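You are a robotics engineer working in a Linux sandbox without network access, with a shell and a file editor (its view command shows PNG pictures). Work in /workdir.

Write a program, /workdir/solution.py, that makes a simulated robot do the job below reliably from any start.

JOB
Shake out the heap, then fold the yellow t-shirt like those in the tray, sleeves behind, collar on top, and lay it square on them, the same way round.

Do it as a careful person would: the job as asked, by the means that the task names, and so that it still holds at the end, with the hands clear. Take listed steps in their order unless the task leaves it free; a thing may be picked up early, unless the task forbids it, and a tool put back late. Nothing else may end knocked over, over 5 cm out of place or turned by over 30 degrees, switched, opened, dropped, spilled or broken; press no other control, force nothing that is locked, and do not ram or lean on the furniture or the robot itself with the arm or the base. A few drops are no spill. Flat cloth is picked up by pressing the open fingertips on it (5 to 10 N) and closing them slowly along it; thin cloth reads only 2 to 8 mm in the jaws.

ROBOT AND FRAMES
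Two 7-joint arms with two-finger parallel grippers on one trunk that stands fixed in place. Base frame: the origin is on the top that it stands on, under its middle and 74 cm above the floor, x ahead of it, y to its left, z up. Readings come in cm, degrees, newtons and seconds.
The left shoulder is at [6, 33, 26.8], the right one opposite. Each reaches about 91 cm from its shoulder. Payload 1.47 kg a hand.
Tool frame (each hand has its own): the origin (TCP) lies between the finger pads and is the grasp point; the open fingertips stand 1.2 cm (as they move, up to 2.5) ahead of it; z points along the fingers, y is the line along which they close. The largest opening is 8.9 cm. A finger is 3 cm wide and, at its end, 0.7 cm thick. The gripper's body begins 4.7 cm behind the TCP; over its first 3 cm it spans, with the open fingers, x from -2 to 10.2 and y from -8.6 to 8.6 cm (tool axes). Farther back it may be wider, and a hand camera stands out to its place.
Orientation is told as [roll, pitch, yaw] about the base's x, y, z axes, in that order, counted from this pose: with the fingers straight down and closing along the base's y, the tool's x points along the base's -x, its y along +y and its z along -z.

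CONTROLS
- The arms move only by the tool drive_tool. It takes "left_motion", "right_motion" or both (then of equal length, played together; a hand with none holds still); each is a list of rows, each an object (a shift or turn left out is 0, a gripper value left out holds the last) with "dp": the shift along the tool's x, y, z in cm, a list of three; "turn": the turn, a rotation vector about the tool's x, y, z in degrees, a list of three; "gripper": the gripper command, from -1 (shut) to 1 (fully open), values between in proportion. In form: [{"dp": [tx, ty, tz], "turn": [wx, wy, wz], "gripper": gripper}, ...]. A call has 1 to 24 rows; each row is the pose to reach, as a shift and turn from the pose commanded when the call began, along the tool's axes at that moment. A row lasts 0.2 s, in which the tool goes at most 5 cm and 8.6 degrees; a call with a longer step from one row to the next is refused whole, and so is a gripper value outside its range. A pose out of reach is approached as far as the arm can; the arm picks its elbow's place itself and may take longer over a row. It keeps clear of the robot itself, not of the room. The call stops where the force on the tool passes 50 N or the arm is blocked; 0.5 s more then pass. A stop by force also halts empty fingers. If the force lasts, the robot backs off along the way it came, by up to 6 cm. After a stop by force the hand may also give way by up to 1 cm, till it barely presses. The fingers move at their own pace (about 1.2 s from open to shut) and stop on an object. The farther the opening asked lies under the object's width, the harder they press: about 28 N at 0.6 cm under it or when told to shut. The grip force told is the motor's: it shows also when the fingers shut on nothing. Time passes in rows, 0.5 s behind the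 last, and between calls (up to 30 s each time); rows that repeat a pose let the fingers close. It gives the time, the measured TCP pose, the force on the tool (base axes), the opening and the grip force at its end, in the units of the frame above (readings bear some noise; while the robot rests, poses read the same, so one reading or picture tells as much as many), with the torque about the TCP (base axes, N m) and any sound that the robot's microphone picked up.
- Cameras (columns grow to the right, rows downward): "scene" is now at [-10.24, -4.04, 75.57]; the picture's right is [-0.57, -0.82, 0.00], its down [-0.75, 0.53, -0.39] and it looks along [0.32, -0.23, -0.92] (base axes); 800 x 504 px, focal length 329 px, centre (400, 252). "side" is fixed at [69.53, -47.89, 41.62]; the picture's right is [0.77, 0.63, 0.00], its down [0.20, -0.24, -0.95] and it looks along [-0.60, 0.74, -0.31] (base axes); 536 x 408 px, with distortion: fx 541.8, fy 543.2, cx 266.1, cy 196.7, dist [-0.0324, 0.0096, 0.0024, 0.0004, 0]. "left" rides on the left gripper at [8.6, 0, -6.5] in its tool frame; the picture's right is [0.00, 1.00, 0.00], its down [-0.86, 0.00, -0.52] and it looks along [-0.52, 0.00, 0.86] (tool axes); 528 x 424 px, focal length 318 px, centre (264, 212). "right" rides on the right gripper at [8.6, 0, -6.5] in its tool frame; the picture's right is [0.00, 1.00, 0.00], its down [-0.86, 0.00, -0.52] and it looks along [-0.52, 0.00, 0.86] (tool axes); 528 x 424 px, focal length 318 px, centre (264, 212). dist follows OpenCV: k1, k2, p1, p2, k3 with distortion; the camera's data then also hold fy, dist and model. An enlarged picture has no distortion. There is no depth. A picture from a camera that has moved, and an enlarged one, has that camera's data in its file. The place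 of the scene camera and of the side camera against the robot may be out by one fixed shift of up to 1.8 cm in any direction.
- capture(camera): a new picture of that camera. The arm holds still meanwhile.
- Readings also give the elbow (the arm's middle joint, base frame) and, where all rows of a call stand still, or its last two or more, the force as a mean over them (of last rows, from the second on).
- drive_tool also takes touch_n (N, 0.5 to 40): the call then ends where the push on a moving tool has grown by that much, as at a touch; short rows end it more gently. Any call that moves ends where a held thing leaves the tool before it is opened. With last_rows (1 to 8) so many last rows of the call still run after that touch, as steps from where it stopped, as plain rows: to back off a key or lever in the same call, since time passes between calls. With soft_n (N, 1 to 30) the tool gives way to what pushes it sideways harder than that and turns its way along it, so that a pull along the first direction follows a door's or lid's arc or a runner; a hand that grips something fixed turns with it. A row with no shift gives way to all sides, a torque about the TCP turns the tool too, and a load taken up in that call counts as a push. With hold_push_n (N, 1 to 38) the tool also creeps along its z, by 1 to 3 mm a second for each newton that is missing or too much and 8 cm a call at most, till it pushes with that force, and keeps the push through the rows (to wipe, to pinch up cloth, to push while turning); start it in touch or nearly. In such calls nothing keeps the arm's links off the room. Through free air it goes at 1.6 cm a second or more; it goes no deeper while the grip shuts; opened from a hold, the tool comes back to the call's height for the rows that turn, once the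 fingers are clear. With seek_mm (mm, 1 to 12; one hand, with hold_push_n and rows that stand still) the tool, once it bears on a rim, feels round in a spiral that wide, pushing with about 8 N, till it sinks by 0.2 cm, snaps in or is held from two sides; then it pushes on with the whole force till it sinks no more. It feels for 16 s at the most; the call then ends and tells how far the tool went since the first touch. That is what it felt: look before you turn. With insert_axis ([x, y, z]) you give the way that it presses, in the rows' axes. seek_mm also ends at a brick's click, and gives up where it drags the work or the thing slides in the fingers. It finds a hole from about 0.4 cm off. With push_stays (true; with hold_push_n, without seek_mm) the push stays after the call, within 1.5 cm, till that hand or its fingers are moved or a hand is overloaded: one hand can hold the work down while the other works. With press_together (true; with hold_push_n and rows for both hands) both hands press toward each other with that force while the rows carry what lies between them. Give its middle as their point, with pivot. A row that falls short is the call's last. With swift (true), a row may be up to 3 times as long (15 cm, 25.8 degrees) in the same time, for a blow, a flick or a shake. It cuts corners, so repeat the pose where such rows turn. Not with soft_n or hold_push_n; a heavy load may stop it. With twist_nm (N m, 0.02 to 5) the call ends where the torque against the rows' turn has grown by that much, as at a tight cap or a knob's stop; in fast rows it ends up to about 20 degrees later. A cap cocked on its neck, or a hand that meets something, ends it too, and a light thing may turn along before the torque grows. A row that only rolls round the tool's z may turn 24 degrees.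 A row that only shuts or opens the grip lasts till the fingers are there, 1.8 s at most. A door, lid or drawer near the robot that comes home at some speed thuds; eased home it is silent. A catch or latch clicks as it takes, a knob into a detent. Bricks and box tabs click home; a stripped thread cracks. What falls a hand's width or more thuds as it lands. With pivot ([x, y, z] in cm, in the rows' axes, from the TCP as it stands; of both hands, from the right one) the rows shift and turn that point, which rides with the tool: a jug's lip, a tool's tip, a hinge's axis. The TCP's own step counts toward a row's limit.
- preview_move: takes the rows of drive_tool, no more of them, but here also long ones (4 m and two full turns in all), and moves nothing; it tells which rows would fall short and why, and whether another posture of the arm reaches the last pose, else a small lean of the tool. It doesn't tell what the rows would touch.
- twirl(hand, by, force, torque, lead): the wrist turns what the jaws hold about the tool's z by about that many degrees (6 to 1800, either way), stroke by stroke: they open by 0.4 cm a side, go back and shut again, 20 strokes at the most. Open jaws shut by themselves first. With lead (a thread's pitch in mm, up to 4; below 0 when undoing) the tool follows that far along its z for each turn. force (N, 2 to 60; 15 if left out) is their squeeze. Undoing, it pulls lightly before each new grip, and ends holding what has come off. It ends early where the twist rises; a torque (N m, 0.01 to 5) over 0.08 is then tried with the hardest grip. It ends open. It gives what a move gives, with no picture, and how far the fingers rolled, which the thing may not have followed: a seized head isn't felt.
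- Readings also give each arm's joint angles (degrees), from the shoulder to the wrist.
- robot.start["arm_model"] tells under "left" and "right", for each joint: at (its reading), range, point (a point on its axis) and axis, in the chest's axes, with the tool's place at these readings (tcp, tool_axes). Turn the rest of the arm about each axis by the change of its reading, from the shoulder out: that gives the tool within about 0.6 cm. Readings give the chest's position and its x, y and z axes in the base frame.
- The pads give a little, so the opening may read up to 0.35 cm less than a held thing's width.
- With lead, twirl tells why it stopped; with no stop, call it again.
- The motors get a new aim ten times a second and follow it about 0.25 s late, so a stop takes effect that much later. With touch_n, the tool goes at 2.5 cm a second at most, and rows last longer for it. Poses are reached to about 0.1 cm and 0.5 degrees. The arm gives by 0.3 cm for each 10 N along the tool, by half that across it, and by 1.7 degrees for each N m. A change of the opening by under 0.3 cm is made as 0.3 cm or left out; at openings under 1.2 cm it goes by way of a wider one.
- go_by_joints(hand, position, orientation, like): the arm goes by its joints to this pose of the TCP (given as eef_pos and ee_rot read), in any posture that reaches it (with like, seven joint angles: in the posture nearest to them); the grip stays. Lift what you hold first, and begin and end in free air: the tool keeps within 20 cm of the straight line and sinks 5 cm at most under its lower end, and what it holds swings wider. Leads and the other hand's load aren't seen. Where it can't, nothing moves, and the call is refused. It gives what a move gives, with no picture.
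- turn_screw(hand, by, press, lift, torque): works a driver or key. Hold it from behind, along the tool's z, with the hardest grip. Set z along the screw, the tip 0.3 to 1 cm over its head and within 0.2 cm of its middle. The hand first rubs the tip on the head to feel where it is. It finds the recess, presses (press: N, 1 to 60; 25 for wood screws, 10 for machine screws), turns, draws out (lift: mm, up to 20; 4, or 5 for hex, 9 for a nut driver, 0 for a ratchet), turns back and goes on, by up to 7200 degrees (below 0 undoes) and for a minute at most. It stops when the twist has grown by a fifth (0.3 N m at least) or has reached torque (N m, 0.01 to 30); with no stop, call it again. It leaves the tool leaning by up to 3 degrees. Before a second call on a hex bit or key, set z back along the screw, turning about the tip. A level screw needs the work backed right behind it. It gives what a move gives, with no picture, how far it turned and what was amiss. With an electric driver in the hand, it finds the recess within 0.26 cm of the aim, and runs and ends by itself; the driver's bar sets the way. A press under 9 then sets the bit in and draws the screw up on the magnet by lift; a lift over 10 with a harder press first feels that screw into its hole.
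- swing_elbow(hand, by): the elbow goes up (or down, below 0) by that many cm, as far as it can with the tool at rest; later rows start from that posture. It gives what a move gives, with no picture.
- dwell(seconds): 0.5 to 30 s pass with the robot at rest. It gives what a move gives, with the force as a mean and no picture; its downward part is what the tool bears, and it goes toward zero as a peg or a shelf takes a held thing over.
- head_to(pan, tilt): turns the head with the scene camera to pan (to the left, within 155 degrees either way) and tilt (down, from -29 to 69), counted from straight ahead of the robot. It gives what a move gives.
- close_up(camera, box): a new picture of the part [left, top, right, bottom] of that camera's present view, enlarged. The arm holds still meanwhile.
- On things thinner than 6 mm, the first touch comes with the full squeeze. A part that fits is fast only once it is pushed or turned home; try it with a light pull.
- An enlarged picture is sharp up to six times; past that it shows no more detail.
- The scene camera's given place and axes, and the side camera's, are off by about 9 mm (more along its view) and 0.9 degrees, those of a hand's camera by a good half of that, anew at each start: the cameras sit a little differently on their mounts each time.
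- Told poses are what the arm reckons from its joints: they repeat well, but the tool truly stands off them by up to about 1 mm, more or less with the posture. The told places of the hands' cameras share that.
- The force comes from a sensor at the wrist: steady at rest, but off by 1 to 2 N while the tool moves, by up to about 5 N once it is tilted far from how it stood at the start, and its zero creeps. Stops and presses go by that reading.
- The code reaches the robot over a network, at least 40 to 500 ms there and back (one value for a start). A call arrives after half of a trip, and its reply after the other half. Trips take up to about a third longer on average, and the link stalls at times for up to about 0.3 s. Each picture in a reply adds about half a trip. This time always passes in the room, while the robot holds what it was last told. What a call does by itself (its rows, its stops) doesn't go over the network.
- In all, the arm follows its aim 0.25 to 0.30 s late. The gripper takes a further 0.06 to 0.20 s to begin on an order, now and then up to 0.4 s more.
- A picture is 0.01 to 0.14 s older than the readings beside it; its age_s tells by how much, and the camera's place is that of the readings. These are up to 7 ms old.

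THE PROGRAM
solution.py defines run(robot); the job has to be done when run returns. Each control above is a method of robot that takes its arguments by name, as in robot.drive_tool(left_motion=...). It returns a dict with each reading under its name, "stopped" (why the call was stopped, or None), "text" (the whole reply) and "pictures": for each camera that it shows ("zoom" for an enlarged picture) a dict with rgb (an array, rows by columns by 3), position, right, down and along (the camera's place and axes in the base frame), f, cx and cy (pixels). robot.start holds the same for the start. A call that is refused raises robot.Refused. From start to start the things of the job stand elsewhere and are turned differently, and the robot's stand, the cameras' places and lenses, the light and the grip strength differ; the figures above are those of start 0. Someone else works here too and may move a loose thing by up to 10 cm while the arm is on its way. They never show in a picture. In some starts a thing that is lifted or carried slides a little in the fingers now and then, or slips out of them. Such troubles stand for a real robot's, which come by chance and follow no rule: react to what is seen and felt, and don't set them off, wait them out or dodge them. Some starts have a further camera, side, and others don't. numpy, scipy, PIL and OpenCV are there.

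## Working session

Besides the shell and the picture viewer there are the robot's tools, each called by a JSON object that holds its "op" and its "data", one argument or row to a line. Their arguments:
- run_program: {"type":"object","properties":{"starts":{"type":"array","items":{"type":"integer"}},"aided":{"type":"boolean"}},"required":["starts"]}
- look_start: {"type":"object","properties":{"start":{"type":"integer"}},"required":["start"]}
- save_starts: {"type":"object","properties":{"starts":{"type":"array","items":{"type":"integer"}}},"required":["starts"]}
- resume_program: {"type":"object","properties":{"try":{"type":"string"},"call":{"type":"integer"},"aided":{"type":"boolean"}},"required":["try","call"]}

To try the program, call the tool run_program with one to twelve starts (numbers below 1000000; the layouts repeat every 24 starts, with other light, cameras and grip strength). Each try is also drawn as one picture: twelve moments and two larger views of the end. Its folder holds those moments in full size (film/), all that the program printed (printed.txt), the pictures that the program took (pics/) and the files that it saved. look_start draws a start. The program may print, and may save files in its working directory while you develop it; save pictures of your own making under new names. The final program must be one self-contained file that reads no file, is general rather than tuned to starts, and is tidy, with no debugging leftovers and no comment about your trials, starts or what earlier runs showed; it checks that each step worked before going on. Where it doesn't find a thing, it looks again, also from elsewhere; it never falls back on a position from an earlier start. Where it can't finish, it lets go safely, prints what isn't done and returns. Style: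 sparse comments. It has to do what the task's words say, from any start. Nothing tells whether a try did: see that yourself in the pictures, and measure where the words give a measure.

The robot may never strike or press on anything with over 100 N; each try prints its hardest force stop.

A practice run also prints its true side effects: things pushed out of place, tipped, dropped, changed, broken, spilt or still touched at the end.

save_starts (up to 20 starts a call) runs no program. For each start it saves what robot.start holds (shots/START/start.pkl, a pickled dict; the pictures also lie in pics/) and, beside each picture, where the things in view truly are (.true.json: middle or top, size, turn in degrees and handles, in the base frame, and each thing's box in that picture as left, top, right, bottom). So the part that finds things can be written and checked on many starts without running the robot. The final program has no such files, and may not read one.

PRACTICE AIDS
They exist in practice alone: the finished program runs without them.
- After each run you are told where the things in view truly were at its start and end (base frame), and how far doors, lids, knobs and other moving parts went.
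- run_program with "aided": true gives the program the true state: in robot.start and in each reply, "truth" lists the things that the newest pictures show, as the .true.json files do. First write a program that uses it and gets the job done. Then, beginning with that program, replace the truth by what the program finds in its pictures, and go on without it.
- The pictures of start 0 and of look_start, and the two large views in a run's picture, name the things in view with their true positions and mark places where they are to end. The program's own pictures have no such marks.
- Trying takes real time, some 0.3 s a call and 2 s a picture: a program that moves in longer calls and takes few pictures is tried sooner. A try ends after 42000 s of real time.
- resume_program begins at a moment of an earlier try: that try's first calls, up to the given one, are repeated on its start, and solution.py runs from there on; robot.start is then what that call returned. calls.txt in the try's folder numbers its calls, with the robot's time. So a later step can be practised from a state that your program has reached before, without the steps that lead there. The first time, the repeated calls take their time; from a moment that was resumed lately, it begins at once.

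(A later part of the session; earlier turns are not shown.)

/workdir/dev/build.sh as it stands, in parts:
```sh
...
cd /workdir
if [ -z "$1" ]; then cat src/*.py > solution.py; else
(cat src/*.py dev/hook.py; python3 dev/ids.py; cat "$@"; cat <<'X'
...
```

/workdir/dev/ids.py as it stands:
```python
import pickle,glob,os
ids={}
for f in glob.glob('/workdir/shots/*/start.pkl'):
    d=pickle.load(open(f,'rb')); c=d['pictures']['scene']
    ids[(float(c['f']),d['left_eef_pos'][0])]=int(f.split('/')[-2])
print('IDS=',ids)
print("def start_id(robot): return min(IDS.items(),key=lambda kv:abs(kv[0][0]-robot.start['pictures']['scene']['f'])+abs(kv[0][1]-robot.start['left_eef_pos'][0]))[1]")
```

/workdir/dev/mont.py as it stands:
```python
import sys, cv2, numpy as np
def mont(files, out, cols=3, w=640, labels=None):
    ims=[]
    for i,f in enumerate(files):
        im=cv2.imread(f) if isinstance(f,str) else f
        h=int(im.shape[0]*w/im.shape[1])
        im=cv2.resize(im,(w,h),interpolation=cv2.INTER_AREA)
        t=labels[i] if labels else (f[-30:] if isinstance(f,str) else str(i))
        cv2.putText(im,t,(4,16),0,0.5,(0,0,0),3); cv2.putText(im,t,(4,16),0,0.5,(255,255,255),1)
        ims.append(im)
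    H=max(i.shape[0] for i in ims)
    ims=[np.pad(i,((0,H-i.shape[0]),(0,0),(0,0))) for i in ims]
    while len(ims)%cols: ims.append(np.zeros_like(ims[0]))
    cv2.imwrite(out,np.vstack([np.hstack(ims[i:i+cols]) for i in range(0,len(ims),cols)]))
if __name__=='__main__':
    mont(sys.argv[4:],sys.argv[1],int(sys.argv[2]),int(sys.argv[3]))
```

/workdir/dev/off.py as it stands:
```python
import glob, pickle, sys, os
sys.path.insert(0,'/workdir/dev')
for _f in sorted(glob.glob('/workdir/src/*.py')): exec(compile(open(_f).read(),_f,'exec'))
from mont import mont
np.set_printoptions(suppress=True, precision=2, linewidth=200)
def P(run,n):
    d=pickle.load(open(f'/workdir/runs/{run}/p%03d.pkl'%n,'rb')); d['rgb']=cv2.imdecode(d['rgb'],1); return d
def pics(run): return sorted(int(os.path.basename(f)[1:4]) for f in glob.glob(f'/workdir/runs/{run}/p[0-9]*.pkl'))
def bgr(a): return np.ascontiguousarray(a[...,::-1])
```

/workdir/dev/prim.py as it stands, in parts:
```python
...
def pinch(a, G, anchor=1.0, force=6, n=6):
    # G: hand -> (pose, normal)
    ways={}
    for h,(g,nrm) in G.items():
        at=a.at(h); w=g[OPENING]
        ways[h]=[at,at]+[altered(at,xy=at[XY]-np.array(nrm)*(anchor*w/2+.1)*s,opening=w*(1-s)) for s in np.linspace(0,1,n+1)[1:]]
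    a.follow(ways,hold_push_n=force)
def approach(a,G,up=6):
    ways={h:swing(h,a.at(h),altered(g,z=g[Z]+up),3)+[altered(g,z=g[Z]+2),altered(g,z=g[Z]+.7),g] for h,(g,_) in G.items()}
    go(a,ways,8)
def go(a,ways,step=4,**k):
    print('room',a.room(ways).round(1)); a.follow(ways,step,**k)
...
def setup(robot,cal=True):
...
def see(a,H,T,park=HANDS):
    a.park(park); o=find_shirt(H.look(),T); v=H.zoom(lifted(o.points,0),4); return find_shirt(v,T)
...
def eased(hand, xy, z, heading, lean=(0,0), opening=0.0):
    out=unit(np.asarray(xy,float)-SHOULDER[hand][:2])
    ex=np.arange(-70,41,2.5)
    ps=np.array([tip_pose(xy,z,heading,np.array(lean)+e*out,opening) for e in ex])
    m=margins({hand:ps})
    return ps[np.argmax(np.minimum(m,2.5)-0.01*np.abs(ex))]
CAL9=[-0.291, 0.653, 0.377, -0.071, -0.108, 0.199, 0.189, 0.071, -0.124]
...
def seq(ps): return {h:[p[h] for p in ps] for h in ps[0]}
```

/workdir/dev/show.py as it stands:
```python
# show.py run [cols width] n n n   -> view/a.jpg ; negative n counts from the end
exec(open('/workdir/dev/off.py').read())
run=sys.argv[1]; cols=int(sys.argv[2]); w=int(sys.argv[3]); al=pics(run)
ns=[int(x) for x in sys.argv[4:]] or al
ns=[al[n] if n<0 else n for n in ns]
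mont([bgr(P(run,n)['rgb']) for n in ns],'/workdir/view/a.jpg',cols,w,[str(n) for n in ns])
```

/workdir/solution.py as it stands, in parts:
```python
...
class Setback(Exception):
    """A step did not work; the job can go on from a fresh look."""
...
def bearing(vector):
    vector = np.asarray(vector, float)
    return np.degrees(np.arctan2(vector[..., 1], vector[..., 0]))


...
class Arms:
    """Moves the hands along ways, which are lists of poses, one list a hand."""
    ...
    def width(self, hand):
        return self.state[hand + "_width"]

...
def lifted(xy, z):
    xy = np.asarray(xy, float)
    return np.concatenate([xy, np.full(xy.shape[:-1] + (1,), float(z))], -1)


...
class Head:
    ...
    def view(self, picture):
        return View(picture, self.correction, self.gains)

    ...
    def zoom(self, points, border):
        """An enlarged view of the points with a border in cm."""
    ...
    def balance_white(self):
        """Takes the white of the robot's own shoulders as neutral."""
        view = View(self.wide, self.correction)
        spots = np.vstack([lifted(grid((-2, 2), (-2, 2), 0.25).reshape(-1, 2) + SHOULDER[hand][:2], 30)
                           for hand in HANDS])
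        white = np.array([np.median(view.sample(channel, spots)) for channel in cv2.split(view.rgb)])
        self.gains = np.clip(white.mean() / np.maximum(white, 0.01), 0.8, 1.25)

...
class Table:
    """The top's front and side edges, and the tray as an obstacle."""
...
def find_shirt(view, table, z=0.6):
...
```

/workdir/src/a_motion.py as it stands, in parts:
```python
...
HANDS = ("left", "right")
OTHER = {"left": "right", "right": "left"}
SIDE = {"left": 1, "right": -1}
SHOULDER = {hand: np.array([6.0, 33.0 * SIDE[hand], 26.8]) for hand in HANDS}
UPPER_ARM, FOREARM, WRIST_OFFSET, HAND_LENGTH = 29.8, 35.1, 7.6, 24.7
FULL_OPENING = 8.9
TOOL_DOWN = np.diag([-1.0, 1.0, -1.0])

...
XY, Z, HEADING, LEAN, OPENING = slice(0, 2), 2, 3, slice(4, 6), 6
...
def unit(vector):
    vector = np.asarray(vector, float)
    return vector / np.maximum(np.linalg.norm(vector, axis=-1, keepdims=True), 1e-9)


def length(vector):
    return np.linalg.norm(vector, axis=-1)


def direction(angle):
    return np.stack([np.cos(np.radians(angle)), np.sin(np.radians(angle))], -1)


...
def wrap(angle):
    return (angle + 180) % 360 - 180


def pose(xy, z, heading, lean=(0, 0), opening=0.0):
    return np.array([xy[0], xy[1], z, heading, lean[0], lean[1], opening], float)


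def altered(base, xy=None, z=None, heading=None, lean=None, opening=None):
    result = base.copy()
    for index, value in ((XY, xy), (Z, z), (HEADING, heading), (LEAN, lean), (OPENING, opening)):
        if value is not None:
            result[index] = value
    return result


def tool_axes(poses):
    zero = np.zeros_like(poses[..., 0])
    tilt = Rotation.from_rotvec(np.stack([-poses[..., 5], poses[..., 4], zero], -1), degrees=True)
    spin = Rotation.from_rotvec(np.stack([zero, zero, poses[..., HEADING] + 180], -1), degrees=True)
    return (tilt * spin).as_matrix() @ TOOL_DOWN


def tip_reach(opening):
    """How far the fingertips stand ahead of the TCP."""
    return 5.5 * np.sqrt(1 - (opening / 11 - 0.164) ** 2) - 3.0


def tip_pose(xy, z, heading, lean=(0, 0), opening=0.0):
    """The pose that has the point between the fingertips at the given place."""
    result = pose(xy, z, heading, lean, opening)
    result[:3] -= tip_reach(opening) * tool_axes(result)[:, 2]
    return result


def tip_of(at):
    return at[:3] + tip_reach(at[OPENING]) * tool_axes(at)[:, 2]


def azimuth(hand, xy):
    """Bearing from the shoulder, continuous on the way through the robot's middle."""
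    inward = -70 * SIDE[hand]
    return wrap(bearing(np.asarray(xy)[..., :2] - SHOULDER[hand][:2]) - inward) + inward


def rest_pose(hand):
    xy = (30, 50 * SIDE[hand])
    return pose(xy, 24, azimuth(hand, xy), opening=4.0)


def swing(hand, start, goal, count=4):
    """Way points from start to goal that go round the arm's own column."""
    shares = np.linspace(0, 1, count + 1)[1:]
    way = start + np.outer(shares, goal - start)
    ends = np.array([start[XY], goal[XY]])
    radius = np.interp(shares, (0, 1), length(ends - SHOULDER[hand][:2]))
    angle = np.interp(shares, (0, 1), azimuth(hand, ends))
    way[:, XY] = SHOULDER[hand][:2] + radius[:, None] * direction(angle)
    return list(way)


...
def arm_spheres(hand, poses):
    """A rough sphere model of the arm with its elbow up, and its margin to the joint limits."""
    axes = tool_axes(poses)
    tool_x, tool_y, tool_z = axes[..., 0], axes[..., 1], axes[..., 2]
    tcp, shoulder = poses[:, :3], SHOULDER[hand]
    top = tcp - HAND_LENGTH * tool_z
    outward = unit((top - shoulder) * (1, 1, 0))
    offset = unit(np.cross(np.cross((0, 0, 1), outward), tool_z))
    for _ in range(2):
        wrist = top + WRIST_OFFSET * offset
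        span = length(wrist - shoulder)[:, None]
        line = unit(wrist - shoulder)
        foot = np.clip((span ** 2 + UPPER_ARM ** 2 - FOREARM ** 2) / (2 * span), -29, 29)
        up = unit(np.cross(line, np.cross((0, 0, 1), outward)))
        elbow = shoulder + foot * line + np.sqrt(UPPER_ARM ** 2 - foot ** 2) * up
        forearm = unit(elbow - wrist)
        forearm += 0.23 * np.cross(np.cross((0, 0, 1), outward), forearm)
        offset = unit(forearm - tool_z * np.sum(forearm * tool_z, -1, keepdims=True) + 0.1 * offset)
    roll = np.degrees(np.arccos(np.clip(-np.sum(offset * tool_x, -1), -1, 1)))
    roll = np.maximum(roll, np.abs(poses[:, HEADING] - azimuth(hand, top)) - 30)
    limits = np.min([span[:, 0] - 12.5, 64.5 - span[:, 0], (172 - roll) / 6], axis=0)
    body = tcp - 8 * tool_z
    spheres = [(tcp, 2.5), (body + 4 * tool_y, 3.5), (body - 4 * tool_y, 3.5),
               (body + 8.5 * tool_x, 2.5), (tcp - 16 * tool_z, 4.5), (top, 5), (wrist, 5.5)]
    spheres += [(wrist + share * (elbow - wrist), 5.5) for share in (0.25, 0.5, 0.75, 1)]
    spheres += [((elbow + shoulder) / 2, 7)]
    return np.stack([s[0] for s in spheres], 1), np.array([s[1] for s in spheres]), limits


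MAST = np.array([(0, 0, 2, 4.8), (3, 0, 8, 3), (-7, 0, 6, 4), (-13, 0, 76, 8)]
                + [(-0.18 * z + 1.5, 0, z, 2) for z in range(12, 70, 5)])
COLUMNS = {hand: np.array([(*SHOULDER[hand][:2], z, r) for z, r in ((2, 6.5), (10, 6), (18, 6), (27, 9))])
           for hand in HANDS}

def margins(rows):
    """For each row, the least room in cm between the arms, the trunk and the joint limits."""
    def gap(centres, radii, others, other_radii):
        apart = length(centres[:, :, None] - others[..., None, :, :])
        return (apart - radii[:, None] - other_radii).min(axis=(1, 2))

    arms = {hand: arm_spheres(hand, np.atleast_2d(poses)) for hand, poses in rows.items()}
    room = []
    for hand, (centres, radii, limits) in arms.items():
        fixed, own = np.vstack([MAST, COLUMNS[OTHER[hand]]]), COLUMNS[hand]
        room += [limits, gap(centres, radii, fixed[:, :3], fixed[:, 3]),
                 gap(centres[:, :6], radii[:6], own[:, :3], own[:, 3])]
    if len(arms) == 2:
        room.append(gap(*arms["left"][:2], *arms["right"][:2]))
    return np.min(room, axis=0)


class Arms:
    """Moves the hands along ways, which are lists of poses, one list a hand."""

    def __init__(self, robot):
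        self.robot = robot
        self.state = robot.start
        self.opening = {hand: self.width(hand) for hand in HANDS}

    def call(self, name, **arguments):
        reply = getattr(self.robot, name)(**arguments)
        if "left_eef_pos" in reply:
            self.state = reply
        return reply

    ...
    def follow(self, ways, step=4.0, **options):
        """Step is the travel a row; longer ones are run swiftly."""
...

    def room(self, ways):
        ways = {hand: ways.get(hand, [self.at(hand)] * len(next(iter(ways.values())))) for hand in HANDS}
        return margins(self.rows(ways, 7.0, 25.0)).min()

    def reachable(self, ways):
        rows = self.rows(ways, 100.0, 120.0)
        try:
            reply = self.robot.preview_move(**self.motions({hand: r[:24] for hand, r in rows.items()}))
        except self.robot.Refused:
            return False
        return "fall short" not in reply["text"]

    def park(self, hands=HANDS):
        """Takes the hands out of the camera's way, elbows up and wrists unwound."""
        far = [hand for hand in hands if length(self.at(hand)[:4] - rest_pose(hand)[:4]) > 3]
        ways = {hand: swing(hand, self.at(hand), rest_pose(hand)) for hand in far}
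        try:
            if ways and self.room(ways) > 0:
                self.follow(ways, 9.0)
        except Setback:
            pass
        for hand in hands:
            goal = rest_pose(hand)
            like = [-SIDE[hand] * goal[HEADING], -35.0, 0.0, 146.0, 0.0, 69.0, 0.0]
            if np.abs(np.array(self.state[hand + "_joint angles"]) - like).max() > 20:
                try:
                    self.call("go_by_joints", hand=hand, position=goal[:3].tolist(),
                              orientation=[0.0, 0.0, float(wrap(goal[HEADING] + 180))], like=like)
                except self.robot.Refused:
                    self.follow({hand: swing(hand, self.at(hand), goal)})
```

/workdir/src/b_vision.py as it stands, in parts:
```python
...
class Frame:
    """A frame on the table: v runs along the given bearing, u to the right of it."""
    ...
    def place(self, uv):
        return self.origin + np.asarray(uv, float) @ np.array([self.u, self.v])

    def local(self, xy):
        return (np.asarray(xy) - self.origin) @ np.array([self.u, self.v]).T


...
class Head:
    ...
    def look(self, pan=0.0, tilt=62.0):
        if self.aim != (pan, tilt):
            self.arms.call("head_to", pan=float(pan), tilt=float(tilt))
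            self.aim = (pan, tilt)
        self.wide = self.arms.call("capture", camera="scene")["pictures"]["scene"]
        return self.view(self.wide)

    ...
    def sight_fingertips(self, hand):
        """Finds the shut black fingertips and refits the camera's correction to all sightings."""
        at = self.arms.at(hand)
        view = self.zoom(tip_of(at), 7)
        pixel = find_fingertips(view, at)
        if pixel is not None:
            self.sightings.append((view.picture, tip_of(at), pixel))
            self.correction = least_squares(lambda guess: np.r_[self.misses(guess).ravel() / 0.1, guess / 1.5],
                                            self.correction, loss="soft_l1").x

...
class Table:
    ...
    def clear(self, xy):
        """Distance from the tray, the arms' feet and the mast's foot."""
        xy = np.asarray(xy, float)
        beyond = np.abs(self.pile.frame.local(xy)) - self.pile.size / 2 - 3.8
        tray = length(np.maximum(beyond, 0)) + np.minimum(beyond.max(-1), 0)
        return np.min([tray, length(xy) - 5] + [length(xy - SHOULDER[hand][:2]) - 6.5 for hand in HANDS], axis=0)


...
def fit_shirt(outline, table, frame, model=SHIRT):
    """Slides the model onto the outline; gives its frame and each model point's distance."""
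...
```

View /workdir/view/a.jpg

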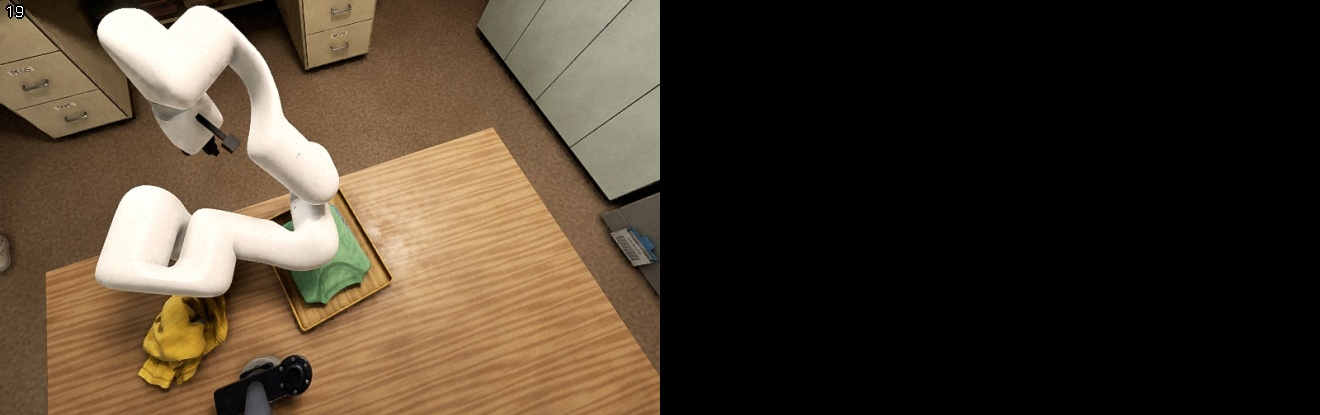

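```bash
cd /workdir; python3 - <<'E'
s=open('src/a_motion.py').read()
s=s.replace("        forearm += 0.23 * np.cross(np.cross((0, 0, 1), outward), forearm)\n","        forearm = unit(forearm + 0.23 * np.cross(across, forearm))\n")
s=s.replace("    offset = unit(np.cross(np.cross((0, 0, 1), outward), tool_z))\n","    across = np.cross((0, 0, 1), outward)\n    offset = unit(np.cross(across, tool_z))\n")
s=s.replace("np.cross(line, np.cross((0, 0, 1), outward))","np.cross(line, across)")
s=s.replace("    limits = np.min([span[:, 0] - 12.5, 64.5 - span[:, 0], (172 - roll) / 6], axis=0)\n",
"""    bend = np.degrees(np.arccos(np.clip(-np.sum(forearm * tool_z, -1), -1, 1)))
    downward = np.degrees(np.arcsin(np.clip(np.sum(np.cross(forearm, across) * tool_z, -1), -1, 1)))
    global DBG; DBG=(bend,downward,roll,span[:,0])
    limits = np.min([span[:, 0] - 12.5, 64.5 - span[:, 0], (172 - roll) / 6, (bend - 10) / 3, downward / 3 + 1], axis=0)
""")
open('src/a_motion.py','w').write(s)
E
cat > /tmp/t.py <<'E'
exec(open('/workdir/dev/off.py').read())
for h,p,j in (('left',pose((48.5,27.8),2.84,-91),28),('right',pose((55.7,0),2.9,88),47),('right',pose((33.4,.4),3.8,88,(-35,0)),34),('left',pose((38.7,28.1),3.8,-91,(-35,0)),0),('left',pose((30,50),24,35),69),('left',pose((28.9,36),3.9,-90),27),('right',pose((20.9,27.6),3.4,0,(-13,-21)),19),('right',pose((70,-2),3.2,0,(-12,0)),44),('right',pose((21.3,2.9),3.8,-90,(-15,0)),25),('left',pose((55,11.6),14,0,(0,35)),48)):
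    print(margins({h:p[None]}),np.ravel(DBG),j)
for r in (18,21,25,30,35,40,50,60,70):
    print(r,[ (margins({'left':tip_pose((6+r,33),1,0,(l,0))[None]})[0].round(1),DBG[0][0].round()) for l in (-20,-10,0,10,20,30)])
E
python3 /tmp/t.py | sed 's/np.float64//g'; sed -i '/global DBG/d' src/a_motion.py
```

```text
[6.04] [28.11 28.11 84.02 35.22] 28
[11.54] [44.62 44.62 54.42 52.06] 47
[4.57] [28.31 10.7  41.9  34.43] 34
[-2.24] [11.88 -9.71 74.78 25.33] 0
[17.58] [68.95 68.95  0.31 30.91] 69
[3.1] [26.11 26.11 97.46 15.6 ] 27
[0.56] [ 11.68  10.4  105.35  46.75] 19
[5.41] [43.46 43.   32.29 59.09] 44
[0.41] [ 24.37  21.4  169.56  30.47] 25
[11.83] [49.13 32.49 20.53 44.08] 48
18 [((-5.3), (8.0)), ((-6.7), (41.0)), ((-2.0), (32.0)), ((2.9), (38.0)), ((7.8), (46.0)), ((10.2), (54.0))]
21 [((-7.1), (13.0)), ((-3.7), (17.0)), ((1.0), (26.0)), ((5.9), (36.0)), ((10.7), (46.0)), ((13.2), (55.0))]
25 [((-1.5), (5.0)), ((-0.1), (10.0)), ((4.5), (23.0)), ((8.4), (35.0)), ((12.2), (46.0)), ((15.7), (57.0))]
30 [((-1.1), (7.0)), ((-0.8), (8.0)), ((4.3), (23.0)), ((8.8), (36.0)), ((12.9), (49.0)), ((16.9), (61.0))]
35 [((-0.3), (9.0)), ((-0.4), (9.0)), ((4.8), (25.0)), ((9.6), (39.0)), ((14.0), (52.0)), ((18.2), (65.0))]
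40 [((0.8), (13.0)), ((0.4), (11.0)), ((5.7), (27.0)), ((10.7), (42.0)), ((15.3), (56.0)), ((17.5), (70.0))]
50 [((-3.1), (1.0)), ((2.8), (18.0)), ((8.3), (35.0)), ((13.6), (51.0)), ((12.3), (66.0)), ((7.5), (82.0))]
60 [((0.2), (10.0)), ((6.0), (28.0)), ((11.9), (46.0)), ((7.2), (64.0)), ((2.3), (84.0)), ((-2.5), (98.0))]
70 [((4.3), (23.0)), ((6.7), (42.0)), ((2.1), (64.0)), ((-2.8), (79.0)), ((-7.7), (90.0)), ((-12.5), (100.0))]
```

```bash
cd /workdir; cat >> dev/prim.py <<'E'
def letgo(a,D,back=2.5,w=2.2):
    ways={}
    for h,d in D.items():
        at=a.at(h); o=altered(at,opening=w); o[Z]+=.3; d=np.array(d,float)
        ways[h]=[o,altered(o,z=o[Z]+.3),altered(o,xy=o[XY]+d*back,z=o[Z]+.7),altered(o,xy=o[XY]+d*(back+1.5),z=o[Z]+3),altered(o,xy=o[XY]+d*(back+1.5),z=o[Z]+10)]
    a.follow(ways)
def arc(h,p0,p1,hd,zend=1.9,hf=.72,ln=0,n=10):
    R=length(p1-p0)/2
    return [eased(h,p0+(p1-p0)*t,.7+(zend-.7)*t+hf*R*np.sin(np.pi*t)**.9*(1-.3*t),hd,unit(p1-p0)*ln*t) for t in np.linspace(0,.999,n+1)[1:]]
def epose(h,point,n,hd,depth=2.5,w=4.5,z=.7,lean=(0,0)):
    return eased(h,np.array(point)+np.array(n)*(w/2-depth),z,hd,lean,w)
E
cat > dev/e5.py <<'E'
W=Frame((43,35),-90)
def plan(U,V):
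    hd={'left':-90,'right':90}
    def at(F,u,z,th): return {h:eased(h,F.place((-(u+(U[h]-13.4)*np.cos(np.radians(th))),V[h])),z+(U[h]-13.4)*np.sin(np.radians(th)),hd[h]) for h in HANDS}
    F0=Frame((35,30),-90)
    up=seq([at(F0,8,12,45),at(F0,0,26,90),at(F0,0,42,90)])
    sh=seq([at(F0,u,z,90) for u,z in((0,42),(9,38),(9,38),(-3,43),(-3,43),(9,38),(9,38),(0,42),(0,42))])
    lay=seq([at(W,*q) for q in((-24,41,90),(-22,36,90),(-15,29,85),(2,10,65),(9,3.5,40),(13.4,1.0,0))])
    return up,sh,lay
def experiment(robot):
    a,H,T=setup(robot,CAL9); o=see(a,H,T)
    F,d=fit_shirt(o,T,Frame((35,30),-90)); L=F.local(o.points); c=np.abs(L[np.argmin(L[:,0])]); print(c)
    hd={'left':-90,'right':90}; n=-F.u
    G={'left':(epose('left',F.place((-15.6,2.5)),n,-90),n),'right':(epose('right',F.place((-c[0],c[1]+1.5)),n,90),n)}
    approach(a,G); pinch(a,G)
    U={'left':13.4,'right':c[0]-2.5}; V={'left':2.5,'right':c[1]+1.5}
    up,sh,lay=plan(U,V)
    go(a,up,6); go(a,sh,12); H.look(); go(a,lay)
    o=see(a,H,T,()); F,d=fit_shirt(o,T,W); print('fit',F.origin,F.angle,d.mean(),d.max())
    ways={}
    for h in HANDS:
        p=tip_of(a.at(h))[:2]; u,v=F.local(p); print(u,v)
        ways[h]=arc(h,p,F.place((-(2*10+u),v)),hd[h])
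    go(a,ways); letgo(a,{h:F.u for h in HANDS}); o=see(a,H,T)
    L=F.local(o.points); c=L[np.argmax(L@(1,-.25))]; print(c); n=F.u
    G={'left':(epose('left',F.place((15.6,2.5)),n,-90),n),'right':(epose('right',F.place(c-(.7,2)),n,90),n)}
    approach(a,G); pinch(a,G)
    for h in HANDS:
        p=tip_of(a.at(h))[:2]; u,v=F.local(p); print(u,v)
        ways[h]=arc(h,p,F.place((2*10-u,v)),hd[h])
    go(a,ways); letgo(a,{h:-F.u for h in HANDS}); o=see(a,H,T)
    a.call('dwell',seconds=.5)
    n=-F.v; hd={'left':0,'right':180}; uu={'left':-6.5,'right':6.5}; ln={'left':np.array([12,0]),'right':np.array([-5,0])}
    G={h:(epose(h,F.place((uu[h],0)),n,hd[h],3,5.5,lean=ln[h],z=1),n) for h in HANDS}
    approach(a,G); pinch(a,G)
    for h in HANDS:
        p=tip_of(a.at(h))[:2]; u,v=F.local(p); print(u,v)
        ways[h]=[tip_pose(tip_of(q)[:2],tip_of(q)[2],hd[h],ln[h]) for q in arc(h,p,F.place((u,39)),hd[h],zend=4,hf=.8)]
    go(a,ways); letgo(a,{h:F.v for h in HANDS}); o=see(a,H,T)
    a.call('dwell',seconds=.5)
E
cat > /tmp/t.py <<'E'
exec(open('/workdir/dev/off.py').read()); exec(open('/workdir/dev/prim.py').read()); exec(open('/workdir/dev/e5.py').read())
for w in plan({'left':13.4,'right':19},{'left':2.5,'right':32}):
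    print(margins({h:np.array(w[h]) for h in w}))
print(np.c_[np.array(w['left'])[:,:6],np.array(w['right'])[:,:6]].round(0))
for F in (W,Frame((32,18),-90)):
 for far in HANDS:
  for hf,hn in ((0,180),(0,0)):
   for lf,lnn in ((12,-5),(25,0),(35,5)):
    near=OTHER[far]
    w={far:[tip_pose(F.place((-6.5,v)),z,hf,(lf,0)) for v,z in((0,1),(20,15),(42,4))],near:[tip_pose(F.place((6.5,v)),z,-hn*SIDE[near],(lnn,0)) for v,z in((0,1),(20,15),(42,4))]}
    print(F.origin,far,hn,lf,lnn,margins({h:np.array(w[h]) for h in w}))
E
python3 /tmp/t.py
```

```text
[8.7  8.7  5.24]
[5.24 4.11 4.11 5.56 5.56 4.11 4.11 5.24 5.24]
[8.44 7.36 8.7  8.7  8.44 5.51]
[[ 19.  32.  43. -90.   0.   0.  19.   3.  49.  90.   0.   0.]
 [ 21.  32.  38. -90.   0.   0.  21.   3.  44.  90.   0.   0.]
 [ 28.  32.  31. -90.   0.   0.  28.   3.  37.  90.   0.   0.]
 [ 45.  32.  12. -90.   0.   0.  47.   3.  18.  90.   0.   0.]
 [ 52.  32.   6. -90.   0.   0.  56.   3.  10.  90.   0.   0.]
 [ 56.  32.   3. -90.   0.   0.  62.   3.   3.  90.   0.   0.]]
[43. 35.] left 180 12 -5 [-1.51 -1.55  3.05]
[43. 35.] left 180 25 0 [-2.44 -1.46  3.45]
[43. 35.] left 180 35 5 [-3.45 -2.13 -0.28]
[43. 35.] left 0 12 -5 [-1.51 -1.55  2.65]
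[43. 35.] left 0 25 0 [-2.44 -1.46  3.45]
[43. 35.] left 0 35 5 [-3.45 -2.13 -0.28]
[43. 35.] right 180 12 -5 [-11.89   1.29   1.04]
[43. 35.] right 180 25 0 [-15.66  -3.02   2.51]
[43. 35.] right 180 35 5 [-18.62  -6.19   1.42]
[43. 35.] right 0 12 -5 [-11.89   1.29   1.04]
[43. 35.] right 0 25 0 [-15.66  -3.02   2.51]
[43. 35.] right 0 35 5 [-18.62  -6.19   1.42]
[32. 18.] left 180 12 -5 [ 1.6   3.82 -0.16]
[32. 18.] left 180 25 0 [ 3.55  5.14 -0.31]
[32. 18.] left 180 35 5 [ 4.    5.52 -3.14]
[32. 18.] left 0 12 -5 [ 1.6   2.65 -0.16]
[32. 18.] left 0 25 0 [ 3.55  3.81 -0.31]
[32. 18.] left 0 35 5 [ 4.    4.15 -3.14]
[32. 18.] right 180 12 -5 [2.8  3.   0.16]
[32. 18.] right 180 25 0 [4.34 4.39 2.49]
[32. 18.] right 180 35 5 [1.28 4.37 2.33]
[32. 18.] right 0 12 -5 [2.65 2.65 0.16]
[32. 18.] right 0 25 0 [3.81 3.81 2.49]
[32. 18.] right 0 35 5 [1.28 4.15 2.33]
```

```bash
cd /workdir; cp -r src /workdir/dev/src_v0; python3 - <<'E'
s=open('src/a_motion.py').read()
a=s.index("def tip_pose("); b=s.index("def azimuth(")
s=s[:a]+'''def at_tips(poses, sign=1):
    """Poses of the TCP as poses of the point between the fingertips, or back with sign -1."""
    result = np.array(poses, float)
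    result[..., :3] += sign * tip_reach(result[..., OPENING:]) * tool_axes(result)[..., 2]
    return result


'''+s[b:]
s=s.replace('''    return np.stack([s[0] for s in spheres], 1), np.array([s[1] for s in spheres]), limits
''','''    return np.stack([np.c_[centre, np.full(len(poses), radius)] for centre, radius in spheres], 1), limits
''')
a=s.index("def margins("); b=s.index("class Arms")
s=s[:a]+'''LEANS = np.vstack([(0, 0)] + [size * direction(np.arange(count) * 360 / count)
                              for size, count in ((9, 8), (18, 12), (28, 12), (42, 12), (60, 12))])


def gap(spheres, others):
    spheres, others = spheres[..., :, None, :], others[..., None, :, :]
    return (length(spheres[..., :3] - others[..., :3]) - spheres[..., 3] - others[..., 3]).min(axis=(-1, -2))


def arm_room(hand, poses):
    """The arm's spheres, and its least room in cm to the trunk, the table and the joint limits."""
    spheres, limits = arm_spheres(hand, poses.reshape(-1, 7))
    height = (spheres[:, 1:, 2] - spheres[:, 1:, 3]).min(1)
    room = np.min([limits, 2 * height - 3, gap(spheres, np.vstack([MAST, COLUMNS[OTHER[hand]]])),
                   gap(spheres[:, :6], COLUMNS[hand])], axis=0)
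    return spheres.reshape(poses.shape[:-1] + (-1, 4)), room.reshape(poses.shape[:-1])


def cheapest_chain(costs, changes):
    total, trail = costs[0], []
    for cost in costs[1:]:
        trail.append((total + changes).argmin(1))
        total = (total + changes).min(1) + cost
    chain = [total.argmin()]
    for before in trail[::-1]:
        chain.append(before[chain[-1]])
    return chain[::-1]


class Posture:
    """The leans open to one hand along a way of its fingertips; the first pose is kept as it is."""

    def __init__(self, hand, tips):
        options = np.repeat(np.array(tips)[:, None], len(LEANS), 1)
        options[..., LEAN] += LEANS
        self.options = at_tips(options.reshape(-1, 7), -1).reshape(options.shape)
        self.spheres, self.room = arm_room(hand, self.options)
        pinching = (options[..., Z] < 3) & (options[..., OPENING] > 3)
        rocking = np.abs(np.sum(direction(options[..., HEADING] + 90) * LEANS, -1))
        self.effort = length(LEANS) / 60 + pinching * ((rocking / 12) ** 4 + (length(LEANS) / 30) ** 4)
        self.effort[0, 1:] = 1e6

    def choose(self, other=None):
        room = self.room if other is None else np.minimum(self.room, gap(self.spheres, other[:, None]))
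        costs = self.effort + np.maximum(4 - room, 0) ** 2 / 3
        chain = np.arange(len(costs)), cheapest_chain(costs, (length(LEANS - LEANS[:, None]) / 25) ** 2)
        self.way, self.margin, self.cost = self.options[chain], room[chain][1:].min(), costs[chain][1:].sum()
        return self.spheres[chain]


class Route:
    """Stages of fingertip poses as ways, the tools leant so that the arms keep clear."""

    def __init__(self, starts, *stages):
        cuts = np.cumsum([1] + [len(next(iter(stage.values()))) for stage in stages])
        postures = {hand: Posture(hand, [at_tips(starts[hand])] + [tip for stage in stages for tip in stage[hand]])
                    for hand in stages[0]}
        spheres = {hand: postures[hand].choose() if hand in postures else arm_room(hand, starts[hand][None])[0]
                   for hand in HANDS}
        for hand in [*postures, *postures]:
            spheres[hand] = postures[hand].choose(spheres[OTHER[hand]])
        self.stages = [{hand: list(posture.way[start:end]) for hand, posture in postures.items()}
                       for start, end in zip(cuts, cuts[1:])]
        self.margin = min(posture.margin for posture in postures.values())
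        self.cost = sum(posture.cost for posture in postures.values())


'''+s[b:]
a=s.index("    def room(self"); b=s.index("    def reachable")
s=s[:a]+'''    def poses(self):
        return {hand: self.at(hand) for hand in HANDS}

    def tip(self, hand):
        return at_tips(self.at(hand))

'''+s[b:]
a=s.index("    def park(")
s=s[:a]+'''    def park(self, hands=HANDS):
        """Takes the hands out of the camera's way, elbows up and wrists unwound."""
        far = [hand for hand in hands if length(self.at(hand)[:4] - rest_pose(hand)[:4]) > 3]
        while far:
            ways = {hand: swing(hand, self.tip(hand), at_tips(rest_pose(hand))) for hand in far}
            route = Route(self.poses(), ways)
            if route.margin < 2:
                route = max((Route(self.poses(), {hand: ways[hand]}) for hand in far), key=lambda r: r.margin)
            try:
                self.follow(route.stages[0], 9.0)
            except Setback:
                pass
            far = [hand for hand in far if hand not in route.stages[0]]
        for hand in hands:
            goal = rest_pose(hand)
            like = [-SIDE[hand] * goal[HEADING], -35.0, 0.0, 146.0, 0.0, 69.0, 0.0]
            if np.abs(np.array(self.state[hand + "_joint angles"]) - like).max() > 20:
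                try:
                    self.call("go_by_joints", hand=hand, position=goal[:3].tolist(),
                              orientation=[0.0, 0.0, float(wrap(goal[HEADING] + 180))], like=like)
                except self.robot.Refused:
                    self.follow({hand: swing(hand, self.at(hand), goal)})


'''
s=s.replace("def swing(hand, start, goal, count=4):","def swing(hand, start, goal, count=5):")
s=s.replace("    radius = np.interp(shares, (0, 1), length(ends - SHOULDER[hand][:2]))\n","    radius = np.interp(shares, (0, 1), length(ends - SHOULDER[hand][:2]))\n")
s=s.replace("for hand in HANDS}\n\n\nLEANS","for hand in HANDS}\nLEANS")
open('src/a_motion.py','w').write(s)
s=open('src/b_vision.py').read()
s=s.replace("tip_of(at)","at_tips(at)[:3]")
open('src/b_vision.py','w').write(s)
E
grep -n "tip_of\|tip_pose\|margins" src/*.py; tail -c 300 src/b_vision.py | cat -A | tail -4
```

```text
    points = frame.place(model)$
    return frame, np.abs(outline.outside(points)) * (table.inside(points) > 0)$
$
$
```

```bash
cd /workdir; cat > src/c_moves.py <<'E'
class Grip:
    """A pinch at the cloth's edge: one finger stays on the cloth, the other sweeps the edge in."""

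    def __init__(self, edge, normal, depth=2.3, z=0.7):
        self.normal, self.depth, self.z = unit(normal), depth, z
        self.point = np.asarray(edge) - depth * self.normal
        self.opening = depth + 2.2

    def headings(self, hand):
        middle = azimuth(hand, self.point)
        turns = wrap(bearing(self.normal) + np.array([90, -90]) - middle)
        return middle + turns[np.abs(turns) < 160]

    def descent(self, heading):
        xy = self.point + self.normal * self.opening / 2
        return [pose(xy, self.z + height, heading, opening=self.opening) for height in (8, 2, 0.7, 0)]


def plan_hold(grips, stages, starts=None):
    """The best route to the grips and on through the stages, whose headings count from the grips'.

    Without starts the way to the grips is left out, for a quick look ahead.
    """
    routes = []
    for headings in itertools.product(*(grip.headings(hand) for hand, grip in grips.items())):
        approach, onward = {}, [{} for _ in stages]
        begin = dict(starts or {hand: rest_pose(hand) for hand in HANDS})
        for (hand, grip), heading in zip(grips.items(), headings):
            descent = grip.descent(heading)
            if starts:
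                approach[hand] = swing(hand, at_tips(starts[hand]), descent[0]) + descent[1:]
            else:
                begin[hand], approach[hand] = descent[0], descent[-1:]
            for stage, turned in zip(stages, onward):
                turned[hand] = [altered(tip, heading=tip[HEADING] + heading) for tip in stage[hand]]
        routes.append(Route(begin, approach, *onward))
    return min(routes, key=lambda route: route.cost)


def fold_arc(start, end, height, turn=0.0, count=10):
    """The way of an edge that is folded over from start to end."""
    shares = np.linspace(0, 1, count + 1)[1:]
    rise = 0.37 * length(end - start) * np.abs(np.sin(np.pi * shares)) ** 0.9 * (1 - 0.3 * shares)
    return [pose(start + share * (end - start), 0.7 + share * (height - 0.7) + z, turn) for share, z in zip(shares, rise)]


class Bar:
    """The line between two hands that hold the shirt; its frame has u toward the right hand.

    The cloth hangs down by drop; lead tells how far each hand holds it beyond the line.
    """

    def __init__(self, angle, width, drop, lead=(0.0, 0.0)):
        self.angle, self.width, self.drop, self.lead = angle, width, drop, dict(zip(HANDS, lead))

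    def ways(self, stations, trail=1):
        """Each station is a frame, a distance along the trail, a height and the cloth's slope."""
        def tip(hand, frame, back, z, slope=90):
            ahead, up = self.lead[hand] * direction(slope)
            xy = frame.place((-SIDE[hand] * self.width / 2, trail * (back - ahead)))
            return pose(xy, z + up, frame.angle - self.angle)
        return {hand: [tip(hand, *station) for station in stations] for hand in HANDS}

    def lift(self, points, hang):
        top = self.ways([(hang, 0, self.drop + 5)])
        return {hand: [pose(points[hand] + far * (top[hand][0][XY] - points[hand]), high * top[hand][0][Z],
                            far * top[hand][0][HEADING])
                       for far, high in ((0.08, 0.2), (0.3, 0.5), (0.65, 0.85), (1, 1))] for hand in HANDS}

    def shake(self, hang):
        swings = [(8, 1), (8, 1), (-4, 6), (-4, 6)] * 2 + [(0, 5)] * 2
        return self.ways([(hang, back, self.drop + up) for back, up in swings])

    def lay(self, hang, frame, trail):
        start = frame.place((0, trail * self.drop))
        between = Frame((hang.origin + start) / 2, (hang.angle + frame.angle) / 2)
        curve = ((1, 1.08, 90), (0.78, 0.84, 85), (0.52, 0.55, 80), (0.28, 0.27, 65), (0.1, 0.08, 40), (0, 0, 0))
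        return self.ways([(between, 0, self.drop + 5)]
                         + [(frame, back * self.drop, 1 + z * self.drop, slope) for back, z, slope in curve], trail)


class Handler:
    """Takes hold of cloth, moves it and lets it go."""

    def __init__(self, arms):
        self.arms = arms

    def holds(self, hand):
        return self.arms.opening[hand] < 1 and self.arms.width(hand) > 0.1

    def take(self, grips, *stages):
        """Pinches the cloth and gives the ways for the stages that follow."""
        route = plan_hold(grips, stages, self.arms.poses())
        print("take margin", route.margin)  # DEV
        if route.margin < 0:
            raise Setback("the cloth is out of reach")
        self.arms.follow(route.stages[0], 8.0)
        closing = {}
        for hand, grip in grips.items():
            at = self.arms.at(hand)
            shut = at_tips(altered(at_tips(at), xy=grip.point, opening=0), -1)
            closing[hand] = [at + share * (altered(shut, z=at[Z]) - at) for share in np.r_[0, np.linspace(0, 1, 7)]]
        self.arms.follow(closing, hold_push_n=6)
        self.check(grips)
        return route.stages[1:]

    def check(self, hands):
        if not all(self.holds(hand) for hand in hands):
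            raise Setback("the cloth is not in the fingers")

    def carry(self, ways, step=4.0, **options):
        self.arms.follow(ways, step, **options)
        self.check(ways)

    def route(self, tips):
        """Ways for fingertip poses whose headings count from the present ones."""
        starts = self.arms.poses()
        route = Route(starts, {hand: [altered(tip, heading=tip[HEADING] + starts[hand][HEADING]) for tip in way]
                               for hand, way in tips.items()})
        print("route margin", route.margin)  # DEV
        return route.stages[0]

    def release(self, wipes):
        """Opens the fingers and strokes the pinched edge out along the given shifts."""
        tips = {}
        for hand, wipe in wipes.items():
            tip, opening = self.arms.tip(hand), self.arms.width(hand) + 1.9
            tips[hand] = [pose(tip[XY] + far * np.asarray(wipe), tip[Z] + up, 0, opening=opening)
                          for far, up in ((0, 0.3), (0, 0.6), (0.6, 1), (1, 3.3), (1, 11))]
        self.arms.follow(self.route(tips))


E
cat > dev/prim.py <<'E'
CAL9=[-0.291, 0.653, 0.377, -0.071, -0.108, 0.199, 0.189, 0.071, -0.124]
def setup(robot,cal):
    a=Arms(robot); H=Head(a); globals()['FIX']=lambda:(H.correction,H.gains)
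    a.park(); H.look(); H.balance_white(); H.correction=np.array(cal)
    T=Table(H.view(H.wide)); return a,H,T,Handler(a)
def see(a,H,T,park=HANDS,z=.6):
    a.park(park); o=find_shirt(H.look(),T); v=H.zoom(lifted(o.points,0),4); return find_shirt(v,T,z)
E
cat > dev/e5.py <<'E'
W=Frame((43,35),-90)
def plan(F,c):
    n=-F.u; G={'left':Grip(F.place((-15.6,2.5)),n),'right':Grip(F.place((-c[0],c[1]+1.5)),n)}
    bar=Bar(0,c[1]-1,38,(0,c[0]-15.6)); hang=Frame((33,12),0); B=Frame(W.place((-13.3,2.5+bar.width/2)),0)
    return G,[bar.lift({h:G[h].point for h in G},hang),bar.shake(hang),bar.lay(hang,B,-1)]
def half(F):
    G={h:Grip(F.place((u,0)),-F.v,3,1.0) for h,u in(('left',-6.5),('right',6.5))}
    return G,[{h:fold_arc(G[h].point,G[h].point+36*F.v,4) for h in G}]
def experiment(robot):
    a,H,T,K=setup(robot,CAL9); o=see(a,H,T)
    F,d=fit_shirt(o,T,Frame((35,30),-90)); L=F.local(o.points); c=np.abs(L[np.argmin(L[:,0])]); print(c)
    G,st=plan(F,c); up,sh,lay=K.take(G,*st)
    K.carry(up,6); K.carry(sh,13); H.look(); K.carry(lay)
    o=see(a,H,T,()); F,d=fit_shirt(o,T,W); print('fit',F.origin,F.angle,d.mean(),d.max())
    tips={}
    for h in HANDS:
        p=a.tip(h)[XY]; u,v=F.local(p); print(u,v); tips[h]=fold_arc(p,F.place((-(2*10+u),v)),1.9)
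    K.carry(K.route(tips)); K.release({h:4*F.u for h in HANDS}); o=see(a,H,T)
    L=F.local(o.points); c=L[np.argmax(L@(1,-.25))]; print(c)
    G={'left':Grip(F.place((15.6,2.5)),F.u),'right':Grip(F.place(c-(.7,2)),F.u)}
    for h in HANDS:
        p=G[h].point; u,v=F.local(p); tips[h]=fold_arc(p,F.place((2*10-u,v)),1.9)
    K.carry(K.take(G,tips)[0]); K.release({h:-4*F.u for h in HANDS}); o=see(a,H,T)
    a.call('dwell',seconds=.5)
    G,st=half(F); K.carry(K.take(G,*st)[0]); K.release({h:4*F.v for h in HANDS}); o=see(a,H,T)
    a.call('dwell',seconds=.5)
E
cat > /tmp/t.py <<'E'
exec(open('/workdir/dev/off.py').read()); exec(open('/workdir/dev/prim.py').read()); exec(open('/workdir/dev/e5.py').read())
import time
S={h:rest_pose(h) for h in HANDS}
for G,st in (plan(Frame((35,30),-91),(21.5,30.4)),half(W)):
    t=time.time(); r=plan_hold(G,st,S); print(r.margin,r.cost,time.time()-t)
    for w in (r.stages[0],r.stages[-1]): print(np.c_[np.array(w['left'])[:,:6],np.array(w['right'])[:,:6]].round(0)[::2])
E
python3 /tmp/t.py; sed -i 's#if \[ -z "$1" \]; then cat src/\*.py > solution.py#if [ -z "$1" ]; then cat src/*.py | grep -v "\# DEV" > solution.py#' dev/build.sh; head -4 dev/build.sh
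```

```text
4.980782705630219 0.0 0.3949005603790283
[[ 35.  48.  21.  46.   0.   0.  39. -46.  21. -10.   0.   0.]
 [ 44.  40.  16.  68.   0.   0.  53. -29.  16.  39.   0.   0.]
 [ 51.  27.  11.  89.   0.   0.  56.  -2.  11.  89.   0.   0.]
 [ 51.  27.   4.  89.   0.   0.  56.  -2.   4.  89.   0.   0.]]
[[26. 30. 45. 89.  0.  0. 26.  0. 51. 89.  0.  0.]
 [27. 32. 35. 89.  0.  0. 27.  3. 41. 89.  0.  0.]
 [46. 32. 14. 89.  0.  0. 48.  3. 19. 89.  0.  0.]
 [56. 32.  3. 89.  0.  0. 62.  3.  3. 89.  0.  0.]]
3.0242816862117134 10.451322299300571 0.10558319091796875
[[ 34.  48.  21.  28.   0.   0.  43. -43.  21.   8.   0.   0.]
 [ 43.  43.  16.  14.   0.   0.  57.  -9.  16.  94.   0.   0.]
 [ 50.  35.  11.   0.  24.  14.  36.  34.  11. 180. -16.  -9.]
 [ 50.  35.   4.   0.   9.   0.  36.  34.   4. 180. -16.  -9.]]
[[ 50.  29.   8.   0.  14.  24.  36.  28.   8. 180.  -6.  -6.]
 [ 50.  23.  14.   0.  21.  36.  36.  21.  14. 180.   0.   0.]
 [ 50.  15.  15.   0.  21.  36.  36.  14.  16. 180.   0.   0.]
 [ 50.   8.  14.   0.  14.  24.  36.   7.  14. 180.   0.   0.]
 [ 50.   1.   9.   0.  14.  24.  36.  -0.   9. 180.   0.   0.]]
#!/bin/bash
# build.sh [experiment file]; without one, builds the clean program
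cd /workdir
if [ -z "$1" ]; then cat src/*.py | grep -v "# DEV" > solution.py; else
```

```bash
cd /workdir; dev/build.sh dev/prim.py dev/e5.py; cat > dev/log.sh <<'E'
#!/bin/bash
# short log of the newest (or given) run
R=${1:-$(ls -t /workdir/runs | head -1)}; echo $R
grep -v "capture\|close_up\|head_to\|go_by_joints\|^     [lr] " /workdir/runs/$R/log.txt | sed "s/drive_tool//; s/{'swift': True}/S/" | cut -c1-${2:-150}
E
chmod +x dev/log.sh
```

```text
(no output)
```

{"op": "resume_program", "data": {
  "try": "runs/010_start9",
  "call": 37,
  "aided": true
}}

```text
start 9: the program ran to its end; ended at 165 s after 35 calls; force stops 0; side effects: none; picture: runs/012_start9/film.png
truly, at the start (base frame, cm): yellow t-shirt middle [50.7, 9.1, 3.2], its own corners (two of the hem, then the upper outer ends) [[58.6, 9.5, 0.1], [51.4, 8.6, 0.1], [45.8, 18.9, 0.1], [56.2, 1.4, 0.1]], the middle of its top edge [42.3, 11.3, 0.5], 20% lying open; folded green t-shirt middle [54.1, -27.3, 3.6], turned 65.0 degrees
truly, at the end (base frame, cm): yellow t-shirt middle [41.8, 3.3, 2.2], its own corners (two of the hem, then the upper outer ends) [[31.5, -3.5, 2.3], [48.5, -6.0, 5.5], [45.7, 3.9, 1.8], [42.8, -1.8, 3.5]], the middle of its top edge [40.9, -0.1, 0.9], 22% lying open; folded green t-shirt middle [54.1, -27.3, 3.6], turned 65.0 degrees; folded blue t-shirt middle [54.3, -28.2, 1.5], turned 63.0 degrees; clothes tray middle [54.2, -27.7, 1.3], turned -26.0 degrees
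```

```bash
cd /workdir; R=$(ls -t runs | head -1); dev/log.sh; python3 dev/show.py $R 3 560 -9 -7 -5 -3 -1
```

```text
012_start9
[21.5 30.5]
take margin 5.001446114734499
#5  [13] S T30 t 94.5  
     T [[[19.6, 30.5, 0.3], [50.3, 29.8, 0.2], [52.1, -1.8, 0.1], [14.4, -0.6, 0.1]], [34.4, -11.7, 0.5], 0.92, 3.4]
#6  [8] {'hold_push_n': 6} T78 t 96.9  
     T [[[19.6, 30.5, 0.3], [48.7, 30.1, 1.1], [52.0, -1.8, 0.1], [14.4, -0.6, 0.1]], [34.4, -11.7, 0.4], 0.91, 3.4]
#7  [11] S T146 t 100.7  
     T [[[33.7, 29.2, 12.7], [33.0, 28.9, 43.6], [34.8, -0.6, 45.6], [34.4, -1.4, 3.8]], [34.7, -3.9, 25.7], 0.12, 49.5]
#8  [10] S T196 t 104.3  
     T [[[31.3, 28.8, 12.8], [33.0, 28.9, 43.7], [33.8, -0.9, 45.3], [26.7, -2.3, 4.4]], [32.3, -4.6, 26.0], 0.14, 49.8]
#10  [23] {} T300 t 111.0  
     T [[[31.1, 34.8, 0.2], [56.5, 34.7, 1.7], [61.2, 5.8, 0.6], [19.3, 5.2, 0.1]], [41.3, 3.9, 1.7], 0.76, 3.8]
fit [45.3 34.6] -97.78374118010825 2.755413391378635 9.78336118204631
-11.28784210401324 0.5512024644426047
-21.153194554684454 28.812002235778007
route margin 6.6979169890257
#13  [10] {} T370 t 115.6  
     T [[[31.1, 34.8, 0.2], [54.0, 35.0, 2.6], [43.2, 8.7, 2.6], [19.3, 5.2, 0.1]], [40.6, 3.6, 0.9], 0.6, 4.9]
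route margin 8.065728939250588
#14  [6] {} T401 t 117.6  
     T [[[31.2, 35.0, 0.2], [54.5, 33.4, 2.3], [42.4, 7.9, 2.5], [18.4, 5.8, 0.1]], [38.9, 3.5, 1.5], 0.59, 4.8]
#15  [10] S T418 t 121.3  
[24.1 30.7]
take margin 3.512933900989669
#18  [14] S T438 t 125.9  
     T [[[31.2, 35.0, 0.1], [54.5, 33.4, 2.3], [42.4, 7.9, 2.5], [18.4, 5.8, 0.1]], [38.9, 3.5, 1.5], 0.59, 4.8]
#19  [8] {'hold_push_n': 6} T476 t 128.3  
     T [[[31.7, 34.6, 0.1], [54.5, 33.4, 2.3], [42.4, 7.9, 2.5], [18.4, 6.3, 0.1]], [38.8, 3.5, 1.4], 0.59, 4.8]
#20  [11] {} T529 t 131.7  
     T [[[37.2, 34.4, 1.5], [54.7, 33.8, 2.2], [44.2, 8.1, 1.6], [40.3, 4.1, 2.7]], [40.4, 3.3, 0.4], 0.43, 5.0]
route margin 5.395398054570365
#21  [6] {} T557 t 133.7  
     T [[[37.3, 33.8, 2.8], [54.7, 34.1, 2.2], [45.7, 8.0, 1.8], [43.3, 2.8, 4.9]], [41.3, 3.1, 1.0], 0.45, 5.1]
#22  [10] S T566 t 136.5  
#25 dwell [] {'seconds': 0.5} T572 t 138.7  
take margin 2.627562824632525
#26  [19] S T587 t 143.5  
     T [[[37.2, 34.0, 0.9], [54.5, 33.5, 2.5], [45.7, 8.0, 1.8], [43.2, 2.8, 4.9]], [41.3, 3.1, 1.0], 0.45, 5.2]
#27  [8] {'hold_push_n': 6} T634 t 145.9  
     T [[[36.7, 32.7, 1.2], [54.3, 31.9, 2.9], [45.7, 8.1, 1.8], [43.1, 3.1, 5.0]], [41.1, 3.2, 0.9], 0.43, 5.2]
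#28  [20] {} T751 t 151.6  
     T [[[31.7, -3.1, 4.7], [49.9, -3.6, 5.8], [45.8, 3.7, 1.9], [42.7, -2.1, 3.3]], [40.9, -0.2, 0.8], 0.22, 7.4]
route margin 2.7190745870232487
#29  [10] {} T804 t 155.2  
     T [[[31.5, -3.5, 2.3], [48.5, -6.0, 5.5], [45.7, 3.9, 1.8], [42.8, -1.8, 3.5]], [40.9, -0.1, 0.9], 0.22, 7.3]
#30  [15] S T819 t 159.6  
#35 dwell [] {'seconds': 0.5} T839 t 164.8  
```

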